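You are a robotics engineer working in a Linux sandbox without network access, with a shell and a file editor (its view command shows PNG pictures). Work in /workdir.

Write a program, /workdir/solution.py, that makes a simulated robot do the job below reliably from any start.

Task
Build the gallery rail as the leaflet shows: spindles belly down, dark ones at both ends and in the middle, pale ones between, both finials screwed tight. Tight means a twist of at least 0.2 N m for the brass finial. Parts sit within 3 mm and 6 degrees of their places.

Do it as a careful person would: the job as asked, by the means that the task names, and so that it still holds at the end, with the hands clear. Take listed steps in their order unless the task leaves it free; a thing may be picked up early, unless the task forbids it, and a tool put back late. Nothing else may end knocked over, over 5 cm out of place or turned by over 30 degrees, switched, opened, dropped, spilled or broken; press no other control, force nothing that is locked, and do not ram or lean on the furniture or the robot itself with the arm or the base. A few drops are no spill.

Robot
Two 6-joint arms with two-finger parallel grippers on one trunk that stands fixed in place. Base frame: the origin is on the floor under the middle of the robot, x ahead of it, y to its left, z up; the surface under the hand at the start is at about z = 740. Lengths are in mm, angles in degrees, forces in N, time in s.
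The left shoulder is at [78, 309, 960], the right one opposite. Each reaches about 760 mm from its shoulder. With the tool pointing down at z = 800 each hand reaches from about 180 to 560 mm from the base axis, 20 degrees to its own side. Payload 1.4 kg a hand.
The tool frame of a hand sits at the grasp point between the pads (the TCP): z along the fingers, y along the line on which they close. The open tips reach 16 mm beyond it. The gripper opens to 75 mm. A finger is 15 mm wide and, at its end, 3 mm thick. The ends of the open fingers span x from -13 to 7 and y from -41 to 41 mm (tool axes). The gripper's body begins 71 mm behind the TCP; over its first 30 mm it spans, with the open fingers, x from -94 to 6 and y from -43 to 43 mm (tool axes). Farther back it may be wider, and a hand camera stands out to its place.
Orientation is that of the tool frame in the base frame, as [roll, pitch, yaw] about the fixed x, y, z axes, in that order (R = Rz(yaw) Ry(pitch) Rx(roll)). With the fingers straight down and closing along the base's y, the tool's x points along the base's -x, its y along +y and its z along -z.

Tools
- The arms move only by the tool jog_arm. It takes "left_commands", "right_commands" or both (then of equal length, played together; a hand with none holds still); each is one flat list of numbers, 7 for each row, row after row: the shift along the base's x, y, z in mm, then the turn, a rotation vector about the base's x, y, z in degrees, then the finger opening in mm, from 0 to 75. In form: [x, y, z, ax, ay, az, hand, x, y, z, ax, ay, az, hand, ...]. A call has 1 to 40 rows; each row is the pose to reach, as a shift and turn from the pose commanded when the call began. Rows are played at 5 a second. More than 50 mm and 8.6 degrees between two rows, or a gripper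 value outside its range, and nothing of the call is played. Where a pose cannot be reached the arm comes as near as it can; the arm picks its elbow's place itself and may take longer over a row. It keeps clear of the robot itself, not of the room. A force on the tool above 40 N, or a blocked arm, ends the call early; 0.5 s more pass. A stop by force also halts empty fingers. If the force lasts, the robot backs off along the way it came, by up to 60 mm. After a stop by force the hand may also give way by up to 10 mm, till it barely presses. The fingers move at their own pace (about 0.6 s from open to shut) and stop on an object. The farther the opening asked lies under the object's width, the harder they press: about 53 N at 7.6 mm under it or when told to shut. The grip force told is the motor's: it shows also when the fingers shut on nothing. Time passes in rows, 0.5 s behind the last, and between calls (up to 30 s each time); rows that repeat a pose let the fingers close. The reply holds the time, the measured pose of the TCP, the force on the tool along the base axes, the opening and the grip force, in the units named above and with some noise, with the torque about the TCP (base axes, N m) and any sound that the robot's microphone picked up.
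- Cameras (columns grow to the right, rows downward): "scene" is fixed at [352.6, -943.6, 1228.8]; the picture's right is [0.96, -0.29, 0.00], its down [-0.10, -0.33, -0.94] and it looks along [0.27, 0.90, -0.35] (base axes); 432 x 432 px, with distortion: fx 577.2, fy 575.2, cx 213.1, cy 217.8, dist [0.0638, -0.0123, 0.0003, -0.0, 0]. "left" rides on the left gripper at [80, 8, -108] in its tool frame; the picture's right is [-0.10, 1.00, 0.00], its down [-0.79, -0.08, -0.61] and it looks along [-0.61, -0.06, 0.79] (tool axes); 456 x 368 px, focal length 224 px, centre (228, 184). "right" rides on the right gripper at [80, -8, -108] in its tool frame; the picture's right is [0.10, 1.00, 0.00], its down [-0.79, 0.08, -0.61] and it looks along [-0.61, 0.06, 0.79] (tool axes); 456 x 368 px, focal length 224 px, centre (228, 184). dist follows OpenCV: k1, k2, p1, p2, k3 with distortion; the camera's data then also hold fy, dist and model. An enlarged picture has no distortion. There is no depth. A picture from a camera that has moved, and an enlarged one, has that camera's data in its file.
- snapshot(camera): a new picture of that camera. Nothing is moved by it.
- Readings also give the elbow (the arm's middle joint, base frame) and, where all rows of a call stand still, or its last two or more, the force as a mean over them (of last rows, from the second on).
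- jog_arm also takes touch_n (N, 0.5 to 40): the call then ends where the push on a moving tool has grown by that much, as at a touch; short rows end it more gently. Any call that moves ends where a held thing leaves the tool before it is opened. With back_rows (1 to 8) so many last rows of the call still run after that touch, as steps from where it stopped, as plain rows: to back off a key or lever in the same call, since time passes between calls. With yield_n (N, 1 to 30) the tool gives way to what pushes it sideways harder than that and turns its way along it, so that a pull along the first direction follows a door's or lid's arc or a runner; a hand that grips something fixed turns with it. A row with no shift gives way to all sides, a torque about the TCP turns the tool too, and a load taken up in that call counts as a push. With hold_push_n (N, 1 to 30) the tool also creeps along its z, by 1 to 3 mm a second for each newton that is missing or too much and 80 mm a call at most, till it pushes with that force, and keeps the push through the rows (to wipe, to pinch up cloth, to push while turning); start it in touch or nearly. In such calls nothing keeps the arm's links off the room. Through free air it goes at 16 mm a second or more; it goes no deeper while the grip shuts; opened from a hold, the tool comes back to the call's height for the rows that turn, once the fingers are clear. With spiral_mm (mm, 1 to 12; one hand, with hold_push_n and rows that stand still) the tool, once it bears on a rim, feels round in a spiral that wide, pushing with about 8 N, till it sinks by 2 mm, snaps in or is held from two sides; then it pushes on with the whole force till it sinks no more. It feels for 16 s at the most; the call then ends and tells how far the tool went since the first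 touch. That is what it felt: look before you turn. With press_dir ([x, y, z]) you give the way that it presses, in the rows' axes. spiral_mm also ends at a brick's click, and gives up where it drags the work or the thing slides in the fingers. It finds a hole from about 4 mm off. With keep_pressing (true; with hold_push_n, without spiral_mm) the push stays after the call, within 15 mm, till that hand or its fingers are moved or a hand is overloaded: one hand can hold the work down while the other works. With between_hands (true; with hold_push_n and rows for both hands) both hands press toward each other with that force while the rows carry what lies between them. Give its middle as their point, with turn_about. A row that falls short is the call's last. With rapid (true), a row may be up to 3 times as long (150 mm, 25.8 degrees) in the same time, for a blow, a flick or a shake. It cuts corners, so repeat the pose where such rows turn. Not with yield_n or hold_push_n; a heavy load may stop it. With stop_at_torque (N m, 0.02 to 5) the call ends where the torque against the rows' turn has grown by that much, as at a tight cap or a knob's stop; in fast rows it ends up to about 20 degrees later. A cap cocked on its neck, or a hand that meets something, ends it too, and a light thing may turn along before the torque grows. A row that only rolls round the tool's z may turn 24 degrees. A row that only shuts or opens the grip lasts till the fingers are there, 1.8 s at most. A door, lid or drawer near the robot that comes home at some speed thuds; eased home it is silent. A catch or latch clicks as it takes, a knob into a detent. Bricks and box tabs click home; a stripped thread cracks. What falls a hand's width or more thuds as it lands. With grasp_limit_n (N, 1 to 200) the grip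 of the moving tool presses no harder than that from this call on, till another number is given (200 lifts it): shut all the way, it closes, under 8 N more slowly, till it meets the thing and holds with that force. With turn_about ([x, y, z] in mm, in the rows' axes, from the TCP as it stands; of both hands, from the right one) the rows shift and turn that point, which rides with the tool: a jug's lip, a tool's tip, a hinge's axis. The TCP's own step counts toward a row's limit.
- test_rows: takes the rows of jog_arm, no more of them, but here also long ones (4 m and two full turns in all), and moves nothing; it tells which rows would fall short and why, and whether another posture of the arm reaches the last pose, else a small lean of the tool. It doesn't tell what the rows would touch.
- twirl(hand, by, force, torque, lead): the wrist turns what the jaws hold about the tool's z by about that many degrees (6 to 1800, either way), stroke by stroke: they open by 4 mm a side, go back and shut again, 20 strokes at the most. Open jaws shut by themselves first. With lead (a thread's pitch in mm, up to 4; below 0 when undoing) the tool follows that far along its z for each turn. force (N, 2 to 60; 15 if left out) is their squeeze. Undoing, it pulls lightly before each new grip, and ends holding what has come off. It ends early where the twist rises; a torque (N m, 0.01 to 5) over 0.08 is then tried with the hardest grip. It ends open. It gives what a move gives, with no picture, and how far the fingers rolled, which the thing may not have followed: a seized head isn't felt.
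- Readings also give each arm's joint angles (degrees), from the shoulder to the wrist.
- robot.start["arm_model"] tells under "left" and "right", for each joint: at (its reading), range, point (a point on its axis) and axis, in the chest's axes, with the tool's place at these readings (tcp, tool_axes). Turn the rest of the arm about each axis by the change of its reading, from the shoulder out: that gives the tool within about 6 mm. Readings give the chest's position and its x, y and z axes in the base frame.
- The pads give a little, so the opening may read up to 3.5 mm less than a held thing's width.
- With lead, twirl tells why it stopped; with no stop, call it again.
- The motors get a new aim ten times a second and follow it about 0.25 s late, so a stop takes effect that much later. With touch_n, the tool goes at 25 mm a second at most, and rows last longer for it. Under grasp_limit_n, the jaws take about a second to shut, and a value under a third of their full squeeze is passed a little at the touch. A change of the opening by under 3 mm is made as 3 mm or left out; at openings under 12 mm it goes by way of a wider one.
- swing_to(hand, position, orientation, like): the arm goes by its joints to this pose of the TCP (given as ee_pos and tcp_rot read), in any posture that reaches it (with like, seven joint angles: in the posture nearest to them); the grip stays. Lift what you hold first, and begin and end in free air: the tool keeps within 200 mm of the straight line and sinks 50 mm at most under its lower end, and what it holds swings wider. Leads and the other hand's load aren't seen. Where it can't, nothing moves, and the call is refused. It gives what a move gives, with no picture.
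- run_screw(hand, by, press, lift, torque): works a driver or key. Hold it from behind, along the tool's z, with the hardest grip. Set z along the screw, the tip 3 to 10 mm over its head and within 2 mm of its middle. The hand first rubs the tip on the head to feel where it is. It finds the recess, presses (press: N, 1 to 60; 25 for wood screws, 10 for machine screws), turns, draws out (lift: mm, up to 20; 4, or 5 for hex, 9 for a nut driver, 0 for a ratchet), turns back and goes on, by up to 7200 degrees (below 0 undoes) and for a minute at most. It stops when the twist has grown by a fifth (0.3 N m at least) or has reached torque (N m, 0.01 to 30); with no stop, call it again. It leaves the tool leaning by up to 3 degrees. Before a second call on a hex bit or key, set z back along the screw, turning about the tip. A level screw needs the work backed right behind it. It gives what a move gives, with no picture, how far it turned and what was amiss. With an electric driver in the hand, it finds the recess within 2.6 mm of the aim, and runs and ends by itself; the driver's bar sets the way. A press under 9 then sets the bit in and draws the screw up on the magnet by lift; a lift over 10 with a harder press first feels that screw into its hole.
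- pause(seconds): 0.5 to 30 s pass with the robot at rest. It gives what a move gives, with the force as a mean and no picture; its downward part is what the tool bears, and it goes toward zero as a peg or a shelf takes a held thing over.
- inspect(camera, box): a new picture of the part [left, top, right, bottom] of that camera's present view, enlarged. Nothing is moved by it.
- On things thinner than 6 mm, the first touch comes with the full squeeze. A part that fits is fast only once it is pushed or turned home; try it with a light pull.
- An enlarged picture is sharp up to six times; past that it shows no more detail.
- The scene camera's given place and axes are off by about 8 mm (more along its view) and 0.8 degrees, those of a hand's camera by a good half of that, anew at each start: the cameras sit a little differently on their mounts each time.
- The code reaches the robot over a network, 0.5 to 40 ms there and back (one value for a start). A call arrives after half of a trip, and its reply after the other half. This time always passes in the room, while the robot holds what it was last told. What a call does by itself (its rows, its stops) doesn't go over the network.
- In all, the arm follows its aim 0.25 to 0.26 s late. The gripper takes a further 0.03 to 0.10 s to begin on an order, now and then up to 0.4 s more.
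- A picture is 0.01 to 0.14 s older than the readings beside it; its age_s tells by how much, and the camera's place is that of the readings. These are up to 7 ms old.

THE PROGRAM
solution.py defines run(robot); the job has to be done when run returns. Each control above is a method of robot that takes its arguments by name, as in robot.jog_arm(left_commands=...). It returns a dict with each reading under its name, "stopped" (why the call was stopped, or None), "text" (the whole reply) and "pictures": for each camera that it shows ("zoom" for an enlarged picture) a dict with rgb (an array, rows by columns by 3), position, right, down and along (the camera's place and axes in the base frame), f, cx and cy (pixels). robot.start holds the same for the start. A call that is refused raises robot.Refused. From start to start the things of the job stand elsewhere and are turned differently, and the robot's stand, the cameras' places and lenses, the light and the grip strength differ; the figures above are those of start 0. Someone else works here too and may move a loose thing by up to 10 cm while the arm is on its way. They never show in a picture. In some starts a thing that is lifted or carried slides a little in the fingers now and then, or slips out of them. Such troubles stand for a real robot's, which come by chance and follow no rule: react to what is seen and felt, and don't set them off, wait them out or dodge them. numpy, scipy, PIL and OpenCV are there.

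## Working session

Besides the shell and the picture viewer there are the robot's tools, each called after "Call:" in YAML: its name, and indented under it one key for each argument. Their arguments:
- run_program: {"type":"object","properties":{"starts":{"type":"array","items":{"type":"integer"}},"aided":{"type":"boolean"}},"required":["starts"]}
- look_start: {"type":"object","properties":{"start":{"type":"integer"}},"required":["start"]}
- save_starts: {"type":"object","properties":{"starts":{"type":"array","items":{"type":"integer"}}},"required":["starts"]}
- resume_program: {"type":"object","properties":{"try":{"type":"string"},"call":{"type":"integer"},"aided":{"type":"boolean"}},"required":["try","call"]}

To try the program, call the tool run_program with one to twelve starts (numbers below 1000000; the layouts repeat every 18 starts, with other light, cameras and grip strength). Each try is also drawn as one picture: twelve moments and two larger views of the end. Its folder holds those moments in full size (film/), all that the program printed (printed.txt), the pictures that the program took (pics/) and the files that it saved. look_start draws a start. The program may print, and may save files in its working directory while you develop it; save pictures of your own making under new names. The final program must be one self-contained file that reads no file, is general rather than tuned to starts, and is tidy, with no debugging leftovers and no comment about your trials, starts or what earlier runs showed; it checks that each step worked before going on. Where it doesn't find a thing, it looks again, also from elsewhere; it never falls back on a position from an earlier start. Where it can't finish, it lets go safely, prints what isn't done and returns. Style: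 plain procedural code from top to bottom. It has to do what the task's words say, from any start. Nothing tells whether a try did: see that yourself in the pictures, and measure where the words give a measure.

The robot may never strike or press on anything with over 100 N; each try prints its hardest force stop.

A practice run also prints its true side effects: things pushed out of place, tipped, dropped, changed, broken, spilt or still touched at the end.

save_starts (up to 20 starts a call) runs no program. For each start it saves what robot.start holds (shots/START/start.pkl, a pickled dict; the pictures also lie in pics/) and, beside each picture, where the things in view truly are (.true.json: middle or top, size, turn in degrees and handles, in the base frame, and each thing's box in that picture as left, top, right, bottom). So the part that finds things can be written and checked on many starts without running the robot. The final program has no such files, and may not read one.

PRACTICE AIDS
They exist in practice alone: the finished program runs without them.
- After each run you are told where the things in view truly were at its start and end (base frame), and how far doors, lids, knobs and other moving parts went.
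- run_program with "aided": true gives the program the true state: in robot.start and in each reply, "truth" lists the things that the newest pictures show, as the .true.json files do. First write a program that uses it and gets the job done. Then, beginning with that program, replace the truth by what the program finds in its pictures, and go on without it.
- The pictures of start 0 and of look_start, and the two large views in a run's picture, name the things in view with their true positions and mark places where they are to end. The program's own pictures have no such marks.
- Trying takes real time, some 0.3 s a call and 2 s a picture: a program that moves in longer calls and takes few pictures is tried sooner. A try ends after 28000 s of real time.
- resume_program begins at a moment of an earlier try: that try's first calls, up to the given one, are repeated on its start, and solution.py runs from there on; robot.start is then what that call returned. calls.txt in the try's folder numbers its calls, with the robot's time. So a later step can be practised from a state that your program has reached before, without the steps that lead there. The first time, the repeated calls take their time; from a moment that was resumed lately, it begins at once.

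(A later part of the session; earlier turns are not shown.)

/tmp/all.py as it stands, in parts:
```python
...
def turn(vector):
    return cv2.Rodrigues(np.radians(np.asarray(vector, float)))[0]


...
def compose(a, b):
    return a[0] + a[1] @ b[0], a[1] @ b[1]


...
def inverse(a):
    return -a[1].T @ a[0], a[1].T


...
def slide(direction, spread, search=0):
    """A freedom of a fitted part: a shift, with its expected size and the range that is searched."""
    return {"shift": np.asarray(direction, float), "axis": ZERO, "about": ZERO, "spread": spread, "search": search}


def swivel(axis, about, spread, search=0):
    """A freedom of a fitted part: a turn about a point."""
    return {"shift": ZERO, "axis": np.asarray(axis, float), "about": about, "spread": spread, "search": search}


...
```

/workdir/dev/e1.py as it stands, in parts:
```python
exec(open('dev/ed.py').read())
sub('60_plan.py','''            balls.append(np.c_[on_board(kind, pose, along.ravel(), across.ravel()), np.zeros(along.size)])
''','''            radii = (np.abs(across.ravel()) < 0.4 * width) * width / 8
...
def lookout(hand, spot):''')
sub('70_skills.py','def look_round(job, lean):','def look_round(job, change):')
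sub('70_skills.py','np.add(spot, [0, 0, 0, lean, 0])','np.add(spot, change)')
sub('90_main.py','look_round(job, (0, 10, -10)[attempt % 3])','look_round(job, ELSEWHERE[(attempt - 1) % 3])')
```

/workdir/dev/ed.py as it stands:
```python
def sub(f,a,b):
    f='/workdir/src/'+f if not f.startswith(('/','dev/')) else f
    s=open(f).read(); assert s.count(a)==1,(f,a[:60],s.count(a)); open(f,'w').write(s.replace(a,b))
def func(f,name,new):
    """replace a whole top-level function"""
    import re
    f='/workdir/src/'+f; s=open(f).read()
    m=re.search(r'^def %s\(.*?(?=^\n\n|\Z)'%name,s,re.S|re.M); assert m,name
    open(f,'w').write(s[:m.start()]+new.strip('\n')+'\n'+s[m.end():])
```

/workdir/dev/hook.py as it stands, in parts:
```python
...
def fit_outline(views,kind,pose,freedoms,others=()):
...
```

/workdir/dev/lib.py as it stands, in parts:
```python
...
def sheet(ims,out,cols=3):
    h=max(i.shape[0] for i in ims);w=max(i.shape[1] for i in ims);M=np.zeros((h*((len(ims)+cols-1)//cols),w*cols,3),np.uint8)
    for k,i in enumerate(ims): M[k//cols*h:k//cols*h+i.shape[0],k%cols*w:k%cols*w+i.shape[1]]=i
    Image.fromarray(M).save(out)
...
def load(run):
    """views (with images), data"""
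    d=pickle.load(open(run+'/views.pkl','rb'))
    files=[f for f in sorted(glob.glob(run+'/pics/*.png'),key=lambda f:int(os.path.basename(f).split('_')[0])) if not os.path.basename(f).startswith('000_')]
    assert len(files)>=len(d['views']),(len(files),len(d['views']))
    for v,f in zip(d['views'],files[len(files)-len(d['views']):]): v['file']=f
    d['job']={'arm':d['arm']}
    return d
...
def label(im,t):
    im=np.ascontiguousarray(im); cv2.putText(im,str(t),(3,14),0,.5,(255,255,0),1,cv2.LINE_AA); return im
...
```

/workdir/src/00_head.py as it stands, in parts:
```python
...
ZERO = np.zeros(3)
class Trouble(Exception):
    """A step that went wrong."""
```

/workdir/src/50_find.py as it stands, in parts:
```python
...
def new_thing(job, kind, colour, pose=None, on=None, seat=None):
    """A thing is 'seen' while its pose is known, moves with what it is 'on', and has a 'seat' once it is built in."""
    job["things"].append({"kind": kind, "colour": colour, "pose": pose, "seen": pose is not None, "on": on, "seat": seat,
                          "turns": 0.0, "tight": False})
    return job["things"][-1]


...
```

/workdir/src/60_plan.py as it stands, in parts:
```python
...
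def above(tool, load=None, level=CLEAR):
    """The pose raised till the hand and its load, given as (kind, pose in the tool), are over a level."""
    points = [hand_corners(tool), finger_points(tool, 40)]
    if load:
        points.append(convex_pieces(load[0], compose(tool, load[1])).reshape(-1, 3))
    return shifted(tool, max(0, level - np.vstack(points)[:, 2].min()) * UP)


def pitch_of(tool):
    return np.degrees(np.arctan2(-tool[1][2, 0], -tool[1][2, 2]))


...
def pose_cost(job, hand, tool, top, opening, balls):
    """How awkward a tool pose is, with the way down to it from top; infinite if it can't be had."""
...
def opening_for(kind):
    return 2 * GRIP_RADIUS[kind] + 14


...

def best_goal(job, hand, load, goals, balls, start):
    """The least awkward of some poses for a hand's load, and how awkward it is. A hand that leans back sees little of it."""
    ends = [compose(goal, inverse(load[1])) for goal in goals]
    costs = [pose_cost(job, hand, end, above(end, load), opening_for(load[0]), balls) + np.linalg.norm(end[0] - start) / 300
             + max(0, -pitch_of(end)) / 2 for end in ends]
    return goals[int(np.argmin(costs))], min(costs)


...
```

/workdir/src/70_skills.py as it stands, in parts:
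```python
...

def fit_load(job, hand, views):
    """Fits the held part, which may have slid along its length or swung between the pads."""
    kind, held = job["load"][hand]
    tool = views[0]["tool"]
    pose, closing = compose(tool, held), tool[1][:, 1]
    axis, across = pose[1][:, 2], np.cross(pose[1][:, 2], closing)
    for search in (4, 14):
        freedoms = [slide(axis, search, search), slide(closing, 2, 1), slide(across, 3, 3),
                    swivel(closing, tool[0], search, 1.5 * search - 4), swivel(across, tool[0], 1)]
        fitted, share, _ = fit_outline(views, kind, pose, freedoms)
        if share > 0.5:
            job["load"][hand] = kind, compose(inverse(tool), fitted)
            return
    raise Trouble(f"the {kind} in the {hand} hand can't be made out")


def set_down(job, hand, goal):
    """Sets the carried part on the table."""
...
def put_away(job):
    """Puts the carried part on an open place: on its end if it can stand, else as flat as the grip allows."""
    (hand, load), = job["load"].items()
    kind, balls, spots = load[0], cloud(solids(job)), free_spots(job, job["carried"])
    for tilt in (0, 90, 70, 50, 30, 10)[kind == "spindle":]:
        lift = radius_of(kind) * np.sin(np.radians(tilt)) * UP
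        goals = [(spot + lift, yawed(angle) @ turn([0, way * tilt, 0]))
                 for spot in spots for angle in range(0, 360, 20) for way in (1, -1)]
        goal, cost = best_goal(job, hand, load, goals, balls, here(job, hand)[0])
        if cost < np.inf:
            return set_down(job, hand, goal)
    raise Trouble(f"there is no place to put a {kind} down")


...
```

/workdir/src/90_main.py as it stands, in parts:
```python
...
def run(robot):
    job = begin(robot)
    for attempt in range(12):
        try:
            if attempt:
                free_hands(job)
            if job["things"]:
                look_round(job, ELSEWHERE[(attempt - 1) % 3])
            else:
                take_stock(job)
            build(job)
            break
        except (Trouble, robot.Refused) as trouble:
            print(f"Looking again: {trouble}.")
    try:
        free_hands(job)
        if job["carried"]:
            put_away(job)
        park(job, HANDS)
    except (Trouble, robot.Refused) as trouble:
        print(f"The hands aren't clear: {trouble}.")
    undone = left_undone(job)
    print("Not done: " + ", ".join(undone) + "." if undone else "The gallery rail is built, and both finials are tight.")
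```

View /workdir/out/fits.png

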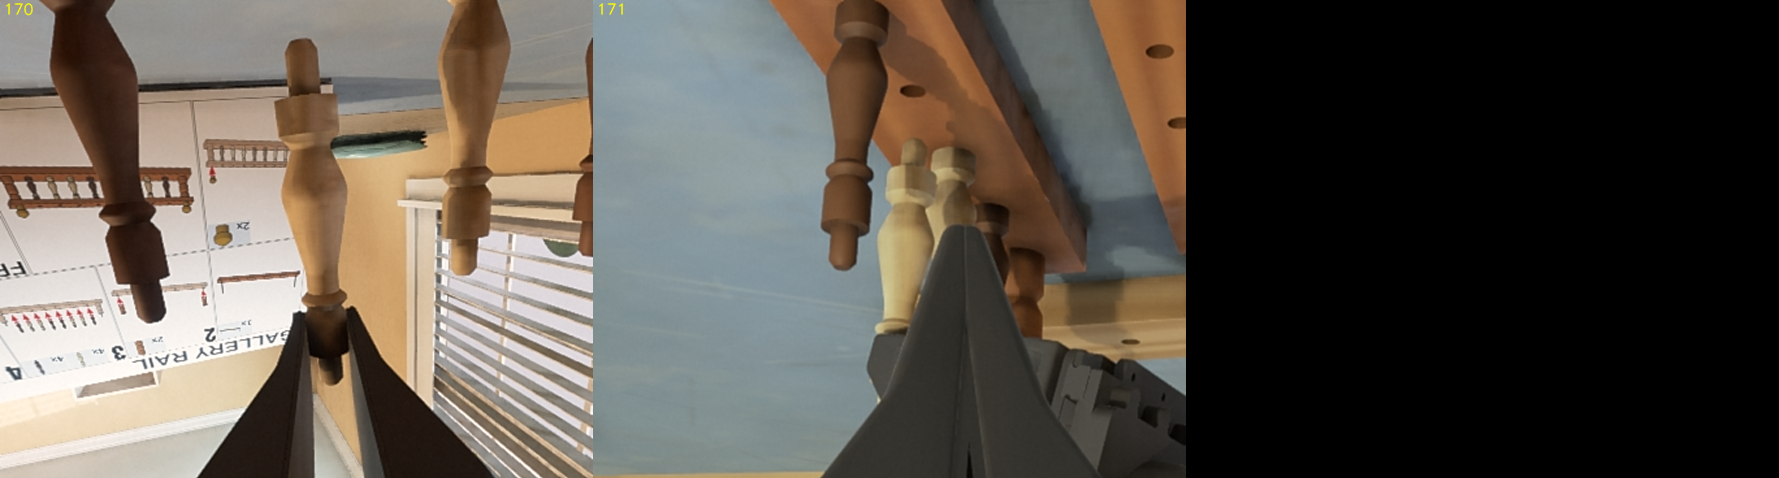

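```bash
cd /workdir; cat > /tmp/e.py <<'EOF'
exec(open('dev/ed.py').read())
func('70_skills.py','fit_load','''def fit_load(job, hand, views):
    """Fits the held part, which may have slid along its length or swung between the pads."""
    kind, held = job["load"][hand]
    tool = views[0]["tool"]
    for search, swing in ((4, 0), (14, 0), (14, 30), (14, -30), (14, 55), (14, -55)):
        pose, closing = compose(tool, compose((ZERO, turn([0, swing, 0])), held)), tool[1][:, 1]
        axis, across = pose[1][:, 2], np.cross(pose[1][:, 2], closing)
        freedoms = [slide(axis, search, search), slide(closing, 2, 1), slide(across, 3, 3),
                    swivel(closing, tool[0], search, 1.5 * search - 4), swivel(across, tool[0], 1)]
        fitted, share, _ = fit_outline(views, kind, pose, freedoms)
        if share > 0.5:
            job["load"][hand] = kind, compose(inverse(tool), fitted)
            if swing:
                raise Trouble(f"a {kind} has swung round in the {hand} hand")
            return
    raise Trouble(f"the {kind} in the {hand} hand can't be made out")
''')
func('60_plan.py','best_goal','''def blindness(kind, tool):
    """How badly a hand sees its work: leaning back it sees little of its load, and far forward not a spindle's socket."""
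    return max(0, -pitch_of(tool)) / 2 + (kind == "spindle") * max(0, pitch_of(tool) - 48) / 1.5


def best_goal(job, hand, load, goals, balls, start):
    """The least awkward of some poses for a hand's load, and how awkward it is."""
    ends = [compose(goal, inverse(load[1])) for goal in goals]
    costs = [pose_cost(job, hand, end, above(end, load), opening_for(load[0]), balls) + np.linalg.norm(end[0] - start) / 300
             + blindness(load[0], end) for end in ends]
    return goals[int(np.argmin(costs))], min(costs)
''')
sub('70_skills.py','''        if cost < np.inf:
            return hand, goal
        put_away(job)
''','''        thing["retries"] += 1
        # A grip that keeps failing is given up.
        if cost < np.inf and thing["retries"] % 3:
            return hand, goal
        put_away(job)
''')
sub('50_find.py','''"turns": 0.0, "tight": False})''','''"turns": 0.0, "tight": False, "retries": 0})''')
sub('90_main.py','range(12)','range(16)')
EOF
python3 /tmp/e.py; dev/build.sh dev/stress.py; diff -r src src_bak_053 | head -80; awk 'length>135' src/*.py | wc -l
```

```text
diff -r src/50_find.py src_bak_053/50_find.py
50c50
<                           "turns": 0.0, "tight": False, "retries": 0})
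---
>                           "turns": 0.0, "tight": False})
diff -r src/60_plan.py src_bak_053/60_plan.py
112,116d111
< def blindness(kind, tool):
<     """How badly a hand sees its work: leaning back it sees little of its load, and far forward not a spindle's socket."""
<     return max(0, -pitch_of(tool)) / 2 + (kind == "spindle") * max(0, pitch_of(tool) - 48) / 1.5
< 
< 
118c113
<     """The least awkward of some poses for a hand's load, and how awkward it is."""
---
>     """The least awkward of some poses for a hand's load, and how awkward it is. A hand that leans back sees little of it."""
121c116
<              + blindness(load[0], end) for end in ends]
---
>              + max(0, -pitch_of(end)) / 2 for end in ends]
diff -r src/70_skills.py src_bak_053/70_skills.py
164,166c164,166
<     for search, swing in ((4, 0), (14, 0), (14, 30), (14, -30), (14, 55), (14, -55)):
<         pose, closing = compose(tool, compose((ZERO, turn([0, swing, 0])), held)), tool[1][:, 1]
<         axis, across = pose[1][:, 2], np.cross(pose[1][:, 2], closing)
---
>     pose, closing = compose(tool, held), tool[1][:, 1]
>     axis, across = pose[1][:, 2], np.cross(pose[1][:, 2], closing)
>     for search in (4, 14):
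172,173d171
<             if swing:
<                 raise Trouble(f"a {kind} has swung round in the {hand} hand")
220,222c218
<         thing["retries"] += 1
<         # A grip that keeps failing is given up.
<         if cost < np.inf and thing["retries"] % 3:
---
>         if cost < np.inf:
diff -r src/90_main.py src_bak_053/90_main.py
81c81
<     for attempt in range(16):
---
>     for attempt in range(12):
0
```

Call:
run_program:
  starts: [29,64,5,8,20,30]

```text
start 29: the program ran to its end; ended at 1934 s after 1560 calls; force stops 0; side effects: none; picture: runs/054_start29/film.png
truly, at the start (base frame, mm): bottom rail middle [538.0, 24.0, 798.0], turned -86.0 degrees; top rail middle [402.0, 0.0, 747.0], turned -97.0 degrees; end post middle [286.0, 433.0, 775.0], turned -43.0 degrees; end post middle [640.0, -233.0, 775.0], turned 41.0 degrees; dark spindle middle [464.0, 310.0, 797.0], turned -90.0 degrees; pale spindle middle [508.0, 310.0, 797.0], turned -90.0 degrees; pale spindle middle [519.0, -297.0, 797.0], turned -95.0 degrees; dark spindle middle [475.0, -293.0, 797.0], turned -95.0 degrees; dark spindle middle [552.0, 310.0, 797.0], turned -90.0 degrees; pale spindle middle [431.0, -288.0, 797.0], turned -95.0 degrees; pale spindle middle [596.0, 310.0, 797.0], turned -90.0 degrees; dark spindle middle [562.0, -301.0, 797.0], turned -95.0 degrees; brass finial middle [498.0, 423.0, 753.0], turned 69.0 degrees; brass finial middle [567.0, -410.0, 753.0], turned 152.0 degrees; spindle block middle [530.0, 310.0, 751.0], turned -90.0 degrees; spindle block middle [497.0, -295.0, 751.0], turned -95.0 degrees
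truly, at the end (base frame, mm): bottom rail middle [430.0, -1.0, 798.0], turned -90.0 degrees; top rail middle [335.0, 0.0, 747.0], turned -90.0 degrees; end post middle [430.0, 214.0, 795.0], turned -134.0 degrees; end post middle [429.0, -216.0, 795.0], turned 55.0 degrees; dark spindle middle [429.0, 267.0, 760.0], turned -63.0 degrees; pale spindle middle [430.0, 118.0, 795.0], turned -120.0 degrees; pale spindle middle [430.0, -73.0, 795.0], turned -77.0 degrees; dark spindle middle [430.0, -169.0, 795.0], turned -81.0 degrees; dark spindle middle [430.0, 166.0, 795.0], turned -105.0 degrees; pale spindle middle [430.0, -120.0, 795.0], turned -66.0 degrees; pale spindle middle [430.0, 70.0, 795.0], turned -120.0 degrees; dark spindle middle [430.0, -25.0, 795.0], turned -66.0 degrees; brass finial middle [498.0, 423.0, 753.0], turned 69.0 degrees; brass finial middle [567.0, -410.0, 753.0], turned 152.0 degrees; spindle block middle [494.0, -294.0, 751.0], turned -95.0 degrees; spindle block middle [528.0, 310.0, 751.0], turned -90.0 degrees
Looking again: a post slipped out of the left hand.
Looking again: a spindle slipped out of the left hand.
Looking again: a spindle can't be gripped where it is.
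Looking again: a spindle slipped out of the right hand.
Looking again: a spindle is missing.
Looking again: the gallery isn't as it was built.
Looking again: a spindle can't be gripped where it is.
Looking again: a spindle is missing.
Looking again: a spindle is missing.
Looking again: a spindle can't be gripped where it is.
Looking again: a spindle is missing.
Looking again: a spindle is missing.
Looking again: a spindle can't be gripped where it is.
Looking again: a spindle is missing.
Looking again: a spindle is missing.
Looking again: a spindle can't be gripped where it is.
Not done: 1 spindle(s) not set, 1 top rail not set, 2 finial(s) not set.

start 64: the program ran to its end; ended at 1108 s after 985 calls; force stops 12, the hardest at 40 N; side effects: none; picture: runs/054_start64/film.png
truly, at the start (base frame, mm): bottom rail middle [572.0, 119.0, 798.0], turned -95.0 degrees; top rail middle [417.0, 97.0, 747.0], turned -95.0 degrees; end post middle [658.0, 475.0, 775.0], turned -123.0 degrees; end post middle [602.0, -350.0, 775.0], turned -3.0 degrees; dark spindle middle [369.0, 414.0, 797.0], turned -87.0 degrees; pale spindle middle [413.0, 417.0, 797.0], turned -87.0 degrees; pale spindle middle [441.0, -211.0, 797.0], turned -82.0 degrees; dark spindle middle [398.0, -217.0, 797.0], turned -82.0 degrees; dark spindle middle [457.0, 419.0, 797.0], turned -87.0 degrees; pale spindle middle [354.0, -223.0, 797.0], turned -82.0 degrees; pale spindle middle [501.0, 422.0, 797.0], turned -87.0 degrees; dark spindle middle [485.0, -204.0, 797.0], turned -82.0 degrees; brass finial middle [492.0, 485.0, 753.0], turned 19.0 degrees; brass finial middle [450.0, -323.0, 757.0], turned -99.0 degrees; spindle block middle [420.0, -214.0, 751.0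], turned -82.0 degrees; spindle block middle [435.0, 418.0, 751.0], turned -87.0 degrees
truly, at the end (base frame, mm): bottom rail middle [450.0, 95.0, 798.0], turned -90.0 degrees; top rail middle [364.0, 95.0, 747.0], turned -89.0 degrees; end post middle [450.0, 309.0, 795.0], turned -109.0 degrees; end post middle [451.0, -121.0, 795.0], turned 9.0 degrees; dark spindle middle [449.0, 262.0, 795.0], turned -102.0 degrees; pale spindle middle [449.0, 214.0, 795.0], turned -117.0 degrees; pale spindle middle [451.0, 23.0, 795.0], turned -52.0 degrees; dark spindle middle [451.0, -73.0, 795.0], turned -69.0 degrees; dark spindle middle [450.0, 118.0, 795.0], turned -132.0 degrees; pale spindle middle [451.0, -25.0, 795.0], turned -68.0 degrees; pale spindle middle [450.0, 166.0, 795.0], turned -162.0 degrees; dark spindle middle [456.0, -39.0, 768.0], turned -77.0 degrees; brass finial middle [492.0, 485.0, 753.0], turned 19.0 degrees; brass finial middle [450.0, -323.0, 757.0], turned -99.0 degrees; spindle block middle [433.0, 418.0, 751.0], turned -87.0 degrees; spindle block middle [417.0, -215.0, 751.0], turned -81.0 degrees
Looking again: a post slipped out of the right hand.
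Looking again: a spindle slipped out of the left hand.
Looking again: the arm met something on its way.
Looking again: the arm met something on its way.
Looking again: the arm met something on its way.
Looking again: the arm met something on its way.
Looking again: the arm met something on its way.
Looking again: the arm met something on its way.
Looking again: the arm met something on its way.
Looking again: the arm met something on its way.
Looking again: the arm met something on its way.
Looking again: the arm met something on its way.
Looking again: the arm met something on its way.
Looking again: the arm met something on its way.
Looking again: a spindle slipped out of the right hand.
Looking again: a spindle is missing.
Not done: 1 spindle(s) not set, 1 top rail not set, 2 finial(s) not set.

start 5: the program ran to its end; ended at 1339 s after 969 calls; force stops 0; side effects: none; picture: runs/054_start5/film.png
truly, at the start (base frame, mm): bottom rail middle [636.0, 22.0, 798.0], turned -93.0 degrees; top rail middle [445.0, 35.0, 747.0], turned -83.0 degrees; end post middle [523.0, 159.0, 775.0], turned 108.0 degrees; end post middle [524.0, -44.0, 775.0], turned -75.0 degrees; dark spindle middle [448.0, 346.0, 797.0], turned -98.0 degrees; pale spindle middle [492.0, 341.0, 797.0], turned -98.0 degrees; pale spindle middle [549.0, -269.0, 797.0], turned -89.0 degrees; dark spindle middle [505.0, -270.0, 797.0], turned -89.0 degrees; dark spindle middle [536.0, 335.0, 797.0], turned -98.0 degrees; pale spindle middle [461.0, -272.0, 797.0], turned -89.0 degrees; pale spindle middle [579.0, 329.0, 797.0], turned -98.0 degrees; dark spindle middle [593.0, -268.0, 797.0], turned -89.0 degrees; brass finial middle [442.0, 410.0, 753.0], turned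 179.0 degrees; brass finial middle [400.0, -296.0, 757.0], turned -62.0 degrees; spindle block middle [514.0, 338.0, 751.0], turned -98.0 degrees; spindle block middle [527.0, -270.0, 751.0], turned -89.0 degrees
truly, at the end (base frame, mm): bottom rail middle [434.0, 39.0, 798.0], turned -90.0 degrees; top rail middle [345.0, 36.0, 747.0], turned -90.0 degrees; end post middle [434.0, 254.0, 795.0], turned 114.0 degrees; end post middle [395.0, -169.0, 765.0], turned -136.0 degrees; dark spindle middle [448.0, 346.0, 797.0], turned -98.0 degrees; pale spindle middle [492.0, 341.0, 797.0], turned -98.0 degrees; pale spindle middle [549.0, -269.0, 797.0], turned -89.0 degrees; dark spindle middle [505.0, -270.0, 797.0], turned -89.0 degrees; dark spindle middle [536.0, 335.0, 797.0], turned -98.0 degrees; pale spindle middle [461.0, -272.0, 797.0], turned -89.0 degrees; pale spindle middle [579.0, 329.0, 797.0], turned -98.0 degrees; dark spindle middle [593.0, -268.0, 797.0], turned -89.0 degrees; brass finial middle [442.0, 410.0, 753.0], turned 179.0 degrees; brass finial middle [400.0, -296.0, 757.0], turned -62.0 degrees; spindle block middle [514.0, 338.0, 751.0], turned -98.0 degrees; spindle block middle [527.0, -270.0, 751.0], turned -89.0 degrees
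Looking again: a post slipped out of the right hand.
Looking again: a post is missing.
Looking again: a post is missing.
Looking again: a post is missing.
Looking again: a post is missing.
Looking again: a post is missing.
Looking again: a post isn't where it was.
Looking again: a post is missing.
Looking again: a post is missing.
Looking again: a post is missing.
Looking again: a post is missing.
Looking again: a post is missing.
Looking again: a post is missing.
Looking again: a post is missing.
Looking again: a post is missing.
Looking again: a post is missing.
Not done: 1 post(s) not set, 8 spindle(s) not set, 1 top rail not set, 2 finial(s) not set.

start 8: the program ran to its end; ended at 1704 s after 1435 calls; force stops 0; side effects: none; picture: runs/054_start8/film.png
truly, at the start (base frame, mm): bottom rail middle [546.0, 29.0, 798.0], turned -85.0 degrees; top rail middle [432.0, -1.0, 747.0], turned -95.0 degrees; end post middle [533.0, 372.0, 775.0], turned 49.0 degrees; end post middle [673.0, -270.0, 775.0], turned 128.0 degrees; dark spindle middle [464.0, 310.0, 797.0], turned -90.0 degrees; pale spindle middle [508.0, 310.0, 797.0], turned -90.0 degrees; pale spindle middle [535.0, -337.0, 797.0], turned -89.0 degrees; dark spindle middle [491.0, -337.0, 797.0], turned -89.0 degrees; dark spindle middle [552.0, 310.0, 797.0], turned -90.0 degrees; pale spindle middle [447.0, -338.0, 797.0], turned -89.0 degrees; pale spindle middle [596.0, 310.0, 797.0], turned -90.0 degrees; dark spindle middle [579.0, -336.0, 797.0], turned -89.0 degrees; brass finial middle [466.0, 404.0, 753.0], turned 62.0 degrees; brass finial middle [506.0, -417.0, 753.0], turned -61.0 degrees; spindle block middle [530.0, 310.0, 751.0], turned -90.0 degrees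; spindle block middle [513.0, -337.0, 751.0], turned -89.0 degrees
truly, at the end (base frame, mm): bottom rail middle [443.0, -43.0, 798.0], turned -90.0 degrees; top rail middle [443.0, -43.0, 837.0], turned -90.0 degrees; end post middle [442.0, 171.0, 795.0], turned 7.0 degrees; end post middle [443.0, -258.0, 795.0], turned 127.0 degrees; dark spindle middle [443.0, 124.0, 795.0], turned -102.0 degrees; pale spindle middle [443.0, 76.0, 795.0], turned -119.0 degrees; pale spindle middle [443.0, -162.0, 795.0], turned 161.0 degrees; dark spindle middle [443.0, -210.0, 795.0], turned -74.0 degrees; dark spindle middle [442.0, -19.0, 795.0], turned -119.0 degrees; pale spindle middle [443.0, -115.0, 795.0], turned 154.0 degrees; pale spindle middle [443.0, 29.0, 795.0], turned -118.0 degrees; dark spindle middle [443.0, -67.0, 795.0], turned -66.0 degrees; brass finial middle [443.0, 172.0, 867.0], turned 74.0 degrees; brass finial middle [443.0, -258.0, 867.0], turned -161.0 degrees; spindle block middle [513.0, -346.0, 751.0], turned -94.0 degrees; spindle block middle [528.0, 310.0, 751.0], turned -90.0 degrees
Looking again: a post slipped out of the left hand.
Looking again: a spindle slipped out of the right hand.
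Looking again: a spindle slipped out of the right hand.
Looking again: a spindle isn't where it was.
Looking again: the gallery isn't as it was built.
The gallery rail is built, and both finials are tight.

start 20: the program ran to its end; ended at 1960 s after 1281 calls; force stops 13, the hardest at 48 N; side effects: none; picture: runs/054_start20/film.png
truly, at the start (base frame, mm): bottom rail middle [541.0, -82.0, 798.0], turned -89.0 degrees; top rail middle [440.0, -79.0, 747.0], turned -93.0 degrees; end post middle [621.0, 86.0, 775.0], turned 100.0 degrees; end post middle [736.0, -357.0, 775.0], turned 25.0 degrees; dark spindle middle [450.0, 231.0, 797.0], turned -88.0 degrees; pale spindle middle [494.0, 233.0, 797.0], turned -88.0 degrees; pale spindle middle [513.0, -399.0, 797.0], turned -98.0 degrees; dark spindle middle [470.0, -393.0, 797.0], turned -98.0 degrees; dark spindle middle [538.0, 235.0, 797.0], turned -88.0 degrees; pale spindle middle [426.0, -387.0, 797.0], turned -98.0 degrees; pale spindle middle [582.0, 237.0, 797.0], turned -88.0 degrees; dark spindle middle [557.0, -405.0, 797.0], turned -98.0 degrees; brass finial middle [362.0, 245.0, 757.0], turned -58.0 degrees; brass finial middle [355.0, -424.0, 753.0], turned 70.0 degrees; spindle block middle [516.0, 234.0, 751.0], turned -88.0 degrees; spindle block middle [491.0, -396.0, 751.0], turned -98.0 degrees
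truly, at the end (base frame, mm): bottom rail middle [430.0, -70.0, 798.0], turned -90.0 degrees; top rail middle [347.0, -77.0, 747.0], turned -90.0 degrees; end post middle [430.0, 146.0, 795.0], turned -68.0 degrees; end post middle [431.0, -284.0, 795.0], turned 39.0 degrees; dark spindle middle [429.0, 98.0, 795.0], turned -103.0 degrees; pale spindle middle [430.0, 50.0, 795.0], turned -103.0 degrees; pale spindle middle [513.0, -399.0, 797.0], turned -98.0 degrees; dark spindle middle [470.0, -393.0, 797.0], turned -98.0 degrees; dark spindle middle [430.0, -46.0, 795.0], turned -132.0 degrees; pale spindle middle [426.0, -387.0, 797.0], turned -98.0 degrees; pale spindle middle [347.0, 507.0, 748.0], turned 129.0 degrees; dark spindle middle [557.0, -405.0, 797.0], turned -98.0 degrees; brass finial middle [362.0, 245.0, 757.0], turned -58.0 degrees; brass finial middle [355.0, -424.0, 753.0], turned 70.0 degrees; spindle block middle [491.0, -396.0, 751.0], turned -98.0 degrees; spindle block middle [514.0, 234.0, 751.0], turned -88.0 degrees
Looking again: a post slipped out of the left hand.
Looking again: a hand didn't get where it was sent.
Looking again: a spindle slipped out of the left hand.
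Looking again: the arm met something on its way.
Looking again: the arm met something on its way.
Looking again: the arm met something on its way.
Looking again: the arm met something on its way.
Looking again: the arm met something on its way.
Looking again: the arm met something on its way.
Looking again: the arm met something on its way.
Looking again: the arm met something on its way.
Looking again: the arm met something on its way.
Looking again: the arm met something on its way.
Looking again: the arm met something on its way.
Looking again: the arm met something on its way.
Looking again: the arm met something on its way.
Not done: 5 spindle(s) not set, 1 top rail not set, 2 finial(s) not set.

start 30: the program ran to its end; ended at 1371 s after 989 calls; force stops 0; side effects: none; picture: runs/054_start30/film.png
truly, at the start (base frame, mm): bottom rail middle [550.0, 41.0, 798.0], turned -103.0 degrees; top rail middle [414.0, 46.0, 747.0], turned -96.0 degrees; end post middle [684.0, 492.0, 775.0], turned 108.0 degrees; end post middle [585.0, -269.0, 775.0], turned -6.0 degrees; dark spindle middle [445.0, 361.0, 797.0], turned -83.0 degrees; pale spindle middle [489.0, 367.0, 797.0], turned -83.0 degrees; pale spindle middle [479.0, -248.0, 797.0], turned -84.0 degrees; dark spindle middle [435.0, -253.0, 797.0], turned -84.0 degrees; dark spindle middle [532.0, 373.0, 797.0], turned -83.0 degrees; pale spindle middle [391.0, -258.0, 797.0], turned -84.0 degrees; pale spindle middle [576.0, 378.0, 797.0], turned -83.0 degrees; dark spindle middle [522.0, -243.0, 797.0], turned -84.0 degrees; brass finial middle [485.0, 486.0, 757.0], turned -98.0 degrees; brass finial middle [597.0, -371.0, 757.0], turned -121.0 degrees; spindle block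 middle [511.0, 370.0, 751.0], turned -83.0 degrees; spindle block middle [457.0, -250.0, 751.0], turned -84.0 degrees
truly, at the end (base frame, mm): bottom rail middle [435.0, 58.0, 798.0], turned -89.0 degrees; top rail middle [352.0, 49.0, 747.0], turned -89.0 degrees; end post middle [433.0, 273.0, 795.0], turned 93.0 degrees; end post middle [438.0, -157.0, 795.0], turned -6.0 degrees; dark spindle middle [475.0, 276.0, 749.0], turned 17.0 degrees; pale spindle middle [488.0, 367.0, 797.0], turned -83.0 degrees; pale spindle middle [479.0, -248.0, 797.0], turned -84.0 degrees; dark spindle middle [435.0, -253.0, 797.0], turned -84.0 degrees; dark spindle middle [532.0, 373.0, 797.0], turned -83.0 degrees; pale spindle middle [391.0, -258.0, 797.0], turned -84.0 degrees; pale spindle middle [576.0, 378.0, 797.0], turned -83.0 degrees; dark spindle middle [522.0, -243.0, 797.0], turned -84.0 degrees; brass finial middle [485.0, 486.0, 757.0], turned -98.0 degrees; brass finial middle [597.0, -371.0, 757.0], turned -121.0 degrees; spindle block middle [510.0, 370.0, 751.0], turned -83.0 degrees; spindle block middle [457.0, -250.0, 751.0], turned -84.0 degrees
Looking again: a post slipped out of the left hand.
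Looking again: a spindle slipped out of the left hand.
Looking again: a spindle can't be gripped where it is.
Looking again: a spindle can't be gripped where it is.
Looking again: a spindle can't be gripped where it is.
Looking again: a spindle can't be gripped where it is.
Looking again: a spindle can't be gripped where it is.
Looking again: a spindle can't be gripped where it is.
Looking again: a spindle can't be gripped where it is.
Looking again: a spindle can't be gripped where it is.
Looking again: a spindle can't be gripped where it is.
Looking again: a spindle can't be gripped where it is.
Looking again: a spindle can't be gripped where it is.
Looking again: a spindle can't be gripped where it is.
Looking again: a spindle can't be gripped where it is.
Looking again: a spindle can't be gripped where it is.
Not done: 8 spindle(s) not set, 1 top rail not set, 2 finial(s) not set.
```

```bash
cd /workdir; for s in 64 20; do grep "> take\|TROUBLE\|DROP\|   <" runs/054_start$s/out.txt | cut -c1-260 | grep -B4 -A6 -m2 "met something"; echo; done
```

```text
[  577 c534 v138]    < jog_arm None heard: thud
[  580 c535 v138] TROUBLE a spindle slipped out of the left hand @ check_loads < set_in < fit_part < fit_part < build < run
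[  640 c582 v166] > take ('left', 'spindle', 'tan', '[628.9 363.3 758. ] yaw 124 pitch -35', '->', '[235. 546. 758.] yaw 120 pitch -35', np.float64(59.6))
[  691 c609 v168]    < jog_arm stopped in row 3 (left hand): the force on the tool passed its limit at 40 N (the readings are from after the stop); the commanded pose is now the measured one stops so far: 1, the hardest at 40 N|stopped in row 3 (left hand): th
[  692 c609 v168] TROUBLE the arm met something on its way @ travel < take < set_aside < bring < fit_part
[  692 c610 v168]    < jog_arm None stops so far: 1, the hardest at 40 N
[  693 c611 v168]    < jog_arm None stops so far: 1, the hardest at 40 N
[  694 c612 v168]    < jog_arm stopped in row 5 (left hand): the force on the tool passed its limit at 40 N (the readings are from after the stop); the commanded pose is now the measured one stops so far: 2, the hardest at 40 N|stopped in row 5 (left hand): th
[  696 c612 v168] TROUBLE the arm met something on its way @ travel < free_hands < run < run < <module> < _run_code < _run_module_as_main
[  696 c613 v168]    < jog_arm None stops so far: 2, the hardest at 40 N
[  696 c614 v168]    < jog_arm None stops so far: 2, the hardest at 40 N
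[  698 c615 v168]    < jog_arm None stops so far: 2, the hardest at 40 N
[  699 c616 v168]    < jog_arm stopped in row 3 (left hand): the force on the tool passed its limit at 40 N (the readings are from after the stop); the commanded pose is now the measured one left hand out of reach, approached as far as the arm can: row 2 (row 
[  700 c616 v168] TROUBLE the arm met something on its way @ travel < free_hands < run < run < <module> < _run_code < _run_module_as_main
[  700 c617 v168]    < jog_arm None stops so far: 3, the hardest at 40 N

[  792 c658 v196] > take ('left', 'spindle', 'tan', '[365.3 527.8 759.5] yaw 61 pitch 15', '->', '[340.  434.  759.5] yaw -60 pitch 15', np.float64(3.5))
[  792 c659 v196]    < jog_arm None hardest press of base, trunk or arm so far: 33 N|stops so far: 6
[  811 c660 v196]    < jog_arm None hardest press of base, trunk or arm so far: 33 N|stops so far: 6
[  814 c661 v196]    < jog_arm stopped in row 7 (left hand): the force on the tool passed its limit at 43 N (the readings are from after the stop); the commanded pose is now the measured one hardest press of base, trunk or arm so far: 33 N|stops so far: 7, the
[  815 c661 v196] TROUBLE the arm met something on its way @ travel < take < set_aside < bring < fit_part
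[  815 c662 v196]    < jog_arm None hardest press of base, trunk or arm so far: 33 N|stops so far: 7, the hardest at 43 N
[  816 c663 v196]    < jog_arm None hardest press of base, trunk or arm so far: 33 N|stops so far: 7, the hardest at 43 N
[  817 c664 v196]    < jog_arm None hardest press of base, trunk or arm so far: 33 N|stops so far: 7, the hardest at 43 N
[  818 c665 v196]    < jog_arm None hardest press of base, trunk or arm so far: 33 N|stops so far: 7, the hardest at 43 N
[  822 c666 v196]    < jog_arm None hardest press of base, trunk or arm so far: 33 N|stops so far: 7, the hardest at 43 N
[  826 c669 v198]    < jog_arm None hardest press of base, trunk or arm so far: 33 N|stops so far: 7, the hardest at 43 N
--
[  870 c706 v222]    < jog_arm None hardest press of base, trunk or arm so far: 33 N|stops so far: 7, the hardest at 43 N
[  876 c708 v224] > take ('left', 'spindle', 'tan', '[375.4 520.9 759.5] yaw 28 pitch 15', '->', '[340.  434.  759.5] yaw -60 pitch 15', np.float64(2.9))
[  876 c709 v224]    < jog_arm None hardest press of base, trunk or arm so far: 33 N|stops so far: 7, the hardest at 43 N
[  903 c710 v224]    < jog_arm stopped in row 8 (left hand): the force on the tool passed its limit at 40 N (the readings are from after the stop); the commanded pose is now the measured one hardest press of base, trunk or arm so far: 33 N|stops so far: 8, the
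[  905 c710 v224] TROUBLE the arm met something on its way @ travel < take < set_aside < bring < fit_part
[  905 c711 v224]    < jog_arm None hardest press of base, trunk or arm so far: 33 N|stops so far: 8, the hardest at 43 N
[  906 c712 v224]    < jog_arm None hardest press of base, trunk or arm so far: 33 N|stops so far: 8, the hardest at 43 N
[  907 c713 v224]    < jog_arm None hardest press of base, trunk or arm so far: 33 N|stops so far: 8, the hardest at 43 N
[  909 c714 v224]    < jog_arm None hardest press of base, trunk or arm so far: 33 N|stops so far: 8, the hardest at 43 N
[  910 c715 v224]    < jog_arm None hardest press of base, trunk or arm so far: 33 N|stops so far: 8, the hardest at 43 N
[  914 c716 v224]    < jog_arm None hardest press of base, trunk or arm so far: 33 N|stops so far: 8, the hardest at 43 N
```

View /workdir/runs/054_start20/film.png

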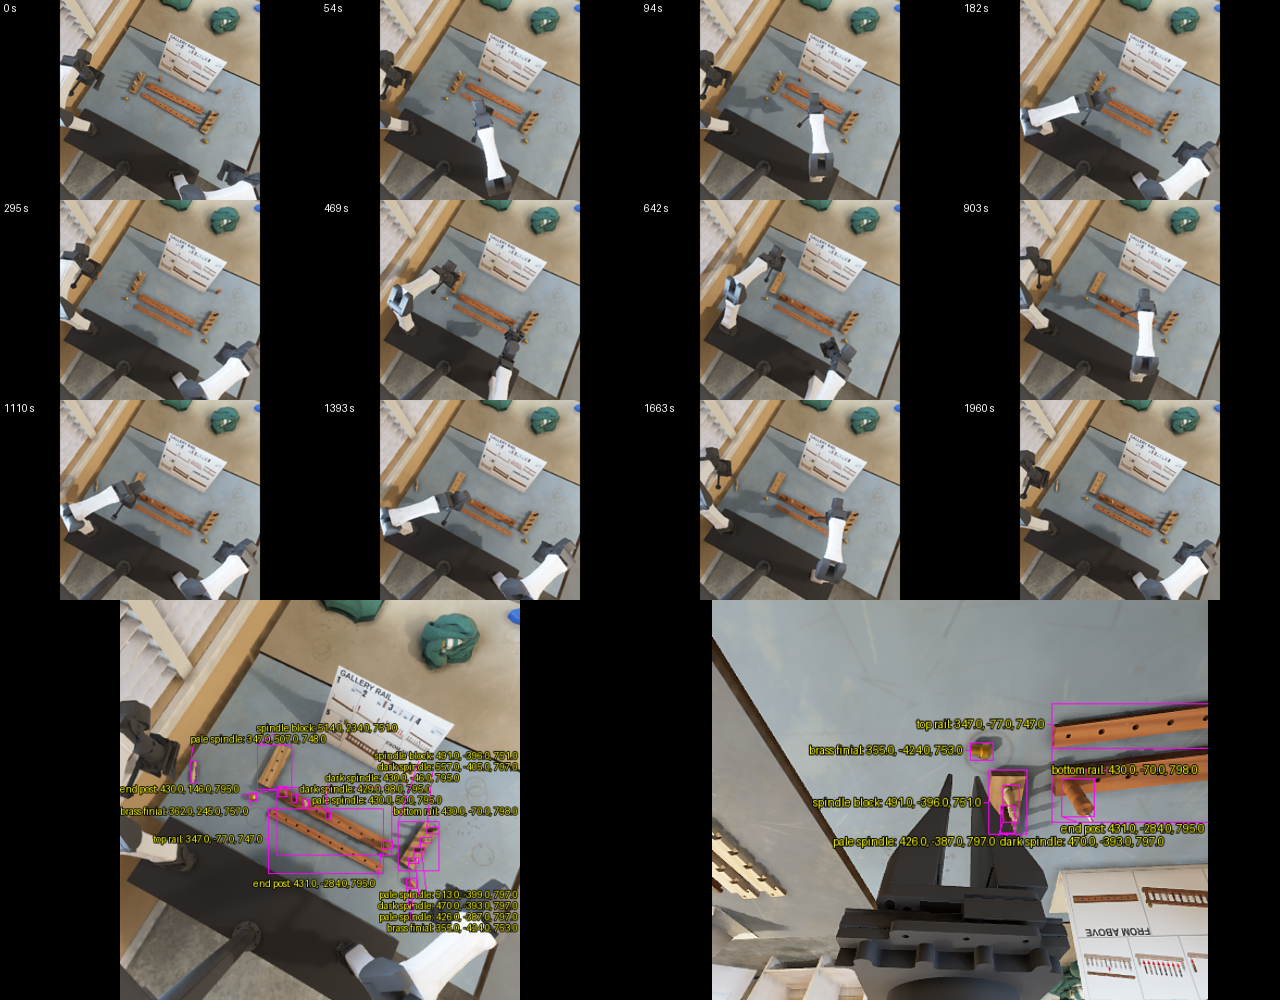

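```bash
cd /workdir; grep "> take\|TROUBLE\|DROP\|stopped in\|hardest press" runs/054_start20/out.txt | grep -v "None hardest press.*stops so far" | cut -c1-200 | sed -n 8,40p; echo; head -c 1500 runs/054_start20/calls.txt; ls runs/054_start20 | head -30
```

```text
[  276 c204 v96]    < jog_arm stopped in row 4 (left hand): the arm was blocked (forearm on something outside); the commanded pose is now the measured one the left forearm leant on something, up to 31
[  277 c205 v96]    < jog_arm stopped in row 5 (left hand): the arm was blocked (forearm on something outside); the commanded pose is now the measured one the left forearm leant on something, up to 37
[  278 c206 v96]    < jog_arm stopped in row 5 (left hand): the arm was blocked (forearm on something outside); the commanded pose is now the measured one the left forearm leant on something, up to 51
[  280 c206 v96] TROUBLE a hand didn't get where it was sent @ creep < creep < set_down < set_aside < bring < fit_part
[  280 c207 v96]    < jog_arm None the left forearm leant on something, up to 6 N|hardest press of base, trunk or arm so far: 33 N|stops so far: 6
[  280 c208 v96]    < jog_arm None the left forearm leant on something, up to 8 N|hardest press of base, trunk or arm so far: 33 N|stops so far: 6
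[  282 c209 v96]    < jog_arm None the left forearm leant on something, up to 7 N|hardest press of base, trunk or arm so far: 33 N|stops so far: 6
[  283 c210 v96]    < jog_arm None the left forearm leant on something, up to 6 N|hardest press of base, trunk or arm so far: 33 N|stops so far: 6
[  391 c301 v130] > take ('right', 'post', 'red', '[ 738.  -357.5  796. ] yaw -15 pitch 63', '->', '[ 430.9 -286.5  816. ] yaw -0 pitch 63', np.float64(14.5))
[  462 c373 v138] > take ('left', 'spindle', 'red', '[452.2 230.4 827. ] yaw -15 pitch 15', '->', '[429.   95.8 825. ] yaw -30 pitch 15', np.float64(0.7))
[  516 c429 v146] > take ('left', 'spindle', 'tan', '[496.9 232.7 827. ] yaw -15 pitch 15', '->', '[431.1  49.6 825. ] yaw -30 pitch 15', np.float64(1.0))
[  580 c499 v156] > take ('left', 'spindle', 'red', '[539.5 234.9 827. ] yaw 0 pitch 25', '->', '[431.1 -46.  825. ] yaw -45 pitch 25', np.float64(3.4))
[  633 c553 v164] > take ('left', 'spindle', 'tan', '[583.1 235.5 827. ] yaw 0 pitch 25', '->', '[431.1   1.8 825. ] yaw -45 pitch 25', np.float64(3.8))
[  658 c575 v166] DROP at spindle [523.52 131.56 945.51]
[  660 c577 v166]    < jog_arm None heard: thud|hardest press of base, trunk or arm so far: 33 N|stops so far: 6
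[  662 c578 v166] TROUBLE a spindle slipped out of the left hand @ check_loads < set_in < fit_part < fit_part < build < run
[  721 c625 v194] > take ('left', 'spindle', 'tan', '[611.6 135.9 758.2] yaw 30 pitch 45', '->', '[352.7 509.2 758.2] yaw 30 pitch 45', np.float64(16.2))
[  792 c658 v196] > take ('left', 'spindle', 'tan', '[365.3 527.8 759.5] yaw 61 pitch 15', '->', '[340.  434.  759.5] yaw -60 pitch 15', np.float64(3.5))
[  814 c661 v196]    < jog_arm stopped in row 7 (left hand): the force on the tool passed its limit at 43 N (the readings are from after the stop); the commanded pose is now the measured one hardest p
[  815 c661 v196] TROUBLE the arm met something on its way @ travel < take < set_aside < bring < fit_part
[  876 c708 v224] > take ('left', 'spindle', 'tan', '[375.4 520.9 759.5] yaw 28 pitch 15', '->', '[340.  434.  759.5] yaw -60 pitch 15', np.float64(2.9))
[  903 c710 v224]    < jog_arm stopped in row 8 (left hand): the force on the tool passed its limit at 40 N (the readings are from after the stop); the commanded pose is now the measured one hardest p
[  905 c710 v224] TROUBLE the arm met something on its way @ travel < take < set_aside < bring < fit_part
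[  969 c759 v252] > take ('left', 'spindle', 'tan', '[375.9 521.2 759.5] yaw 28 pitch 15', '->', '[340.  434.  759.5] yaw -60 pitch 15', np.float64(2.9))
[  999 c761 v252]    < jog_arm stopped in row 8 (left hand): the force on the tool passed its limit at 41 N (the readings are from after the stop); the commanded pose is now the measured one hardest p
[ 1001 c761 v252] TROUBLE the arm met something on its way @ travel < take < set_aside < bring < fit_part
[ 1063 c810 v280] > take ('left', 'spindle', 'tan', '[374.2 520.3 759.5] yaw 28 pitch 15', '->', '[340.  434.  759.5] yaw -60 pitch 15', np.float64(2.9))
[ 1091 c812 v280]    < jog_arm stopped in row 7 (left hand): the force on the tool passed its limit at 40 N (the readings are from after the stop); the commanded pose is now the measured one hardest p
[ 1093 c812 v280] TROUBLE the arm met something on its way @ travel < take < set_aside < bring < fit_part
[ 1156 c861 v308] > take ('left', 'spindle', 'tan', '[375.8 521.1 759.5] yaw 28 pitch 15', '->', '[340.  434.  759.5] yaw -60 pitch 15', np.float64(2.9))
[ 1188 c864 v308]    < jog_arm stopped in row 3 (left hand): the force on the tool passed its limit at 46 N (the readings are from after the stop); the commanded pose is now the measured one hardest p
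[ 1189 c864 v308] TROUBLE the arm met something on its way @ travel < take < set_aside < bring < fit_part
[ 1253 c913 v336] > take ('left', 'spindle', 'tan', '[375.9 521.3 759.5] yaw 28 pitch 15', '->', '[340.  434.  759.5] yaw -60 pitch 15', np.float64(2.9))

1 2.6 s jog_arm
2 2.6 s inspect
3 2.7 s inspect
4 6.5 s jog_arm
5 6.5 s inspect
6 6.5 s inspect
7 8.7 s jog_arm
8 8.7 s inspect
9 8.7 s inspect
10 12.1 s jog_arm
11 12.1 s inspect
12 12.1 s inspect
13 14.3 s jog_arm
14 14.3 s inspect
15 14.3 s inspect
16 17.1 s jog_arm
17 17.1 s inspect
18 17.1 s inspect
19 20.7 s jog_arm
20 20.7 s inspect
21 20.7 s inspect
22 26.1 s jog_arm
23 26.1 s inspect
24 26.1 s inspect
25 31.5 s jog_arm
26 31.5 s inspect
27 31.6 s inspect
28 34.7 s jog_arm
29 35.6 s jog_arm
30 35.7 s inspect
31 35.8 s inspect
32 35.9 s inspect
33 35.9 s inspect
34 38.6 s jog_arm
35 39.6 s jog_arm
36 39.6 s inspect
37 39.7 s inspect
38 39.8 s inspect
39 39.8 s inspect
40 42.1 s jog_arm
41 42.1 s inspect
42 42.2 s inspect
43 46.1 s jog_arm
44 46.1 s inspect
45 46.2 s inspect
46 50.2 s jog_arm
47 50.3 s inspect
48 50.4 s inspect
49 54.1 s jog_arm
50 54.2 s inspect
51 54.2 s inspect
52 56.3 s jog_arm
53 56.4 s inspect
54 56.4 s inspect
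55 59.7 s jog_arm
56 59.8 s inspect
57 59.8 s inspect
58 61.9 s jog_arm
59 62.0 s inspect
60 62.0 s inspect
61 64.7 s jog_arm
62 64.7 s inspect
63 64.8 s inspect
64 68.3 s jog_arm
65 68.3 s inspect
66 68.4 s inspect
67 73.7 s jog_arm
68 73.8 s inspect
69 73.8 s inspect
70 79.2 s jog_arm
71 79.2 s inspect
72 79.2 s inspect
73 82.4 s jog_arm
74 83.3 s jog_arm
75 83.3 s inspect
76 83.4 s inspect
77 83.5 s inspect
78 83.5 s inspect
79 86.2 s jog_arm
80 87.2 s jog_arm
81 87.2 s inspect
82 87.3 s inspect
83 87.4 s inspect
84 87.4 s inspect
85 89.calls.txt
ck_1017.pkl
ck_1069.pkl
ck_1120.pkl
ck_113.pkl
ck_1171.pkl
ck_1223.pkl
ck_1274.pkl
ck_181.pkl
ck_252.pkl
ck_301.pkl
ck_373.pkl
ck_429.pkl
ck_499.pkl
ck_553.pkl
ck_625.pkl
ck_708.pkl
ck_759.pkl
ck_810.pkl
ck_861.pkl
ck_91.pkl
ck_913.pkl
ck_964.pkl
film
film.png
out.txt
pics
printed.txt
solution.py
views.pkl
```

```bash
cd /workdir; python3 - <<'EOF'
exec(open('dev/lib.py').read())
ims=[]
for s in range(18):
    f=glob.glob('shots/%d/pics/*scene.png'%s)[0]
    ims.append(label(cv2.resize(np.array(Image.open(f).convert('RGB')),(300,300),interpolation=cv2.INTER_AREA),s))
sheet(ims,'out/scenes.png',6)
EOF
```

```text
(no output)
```

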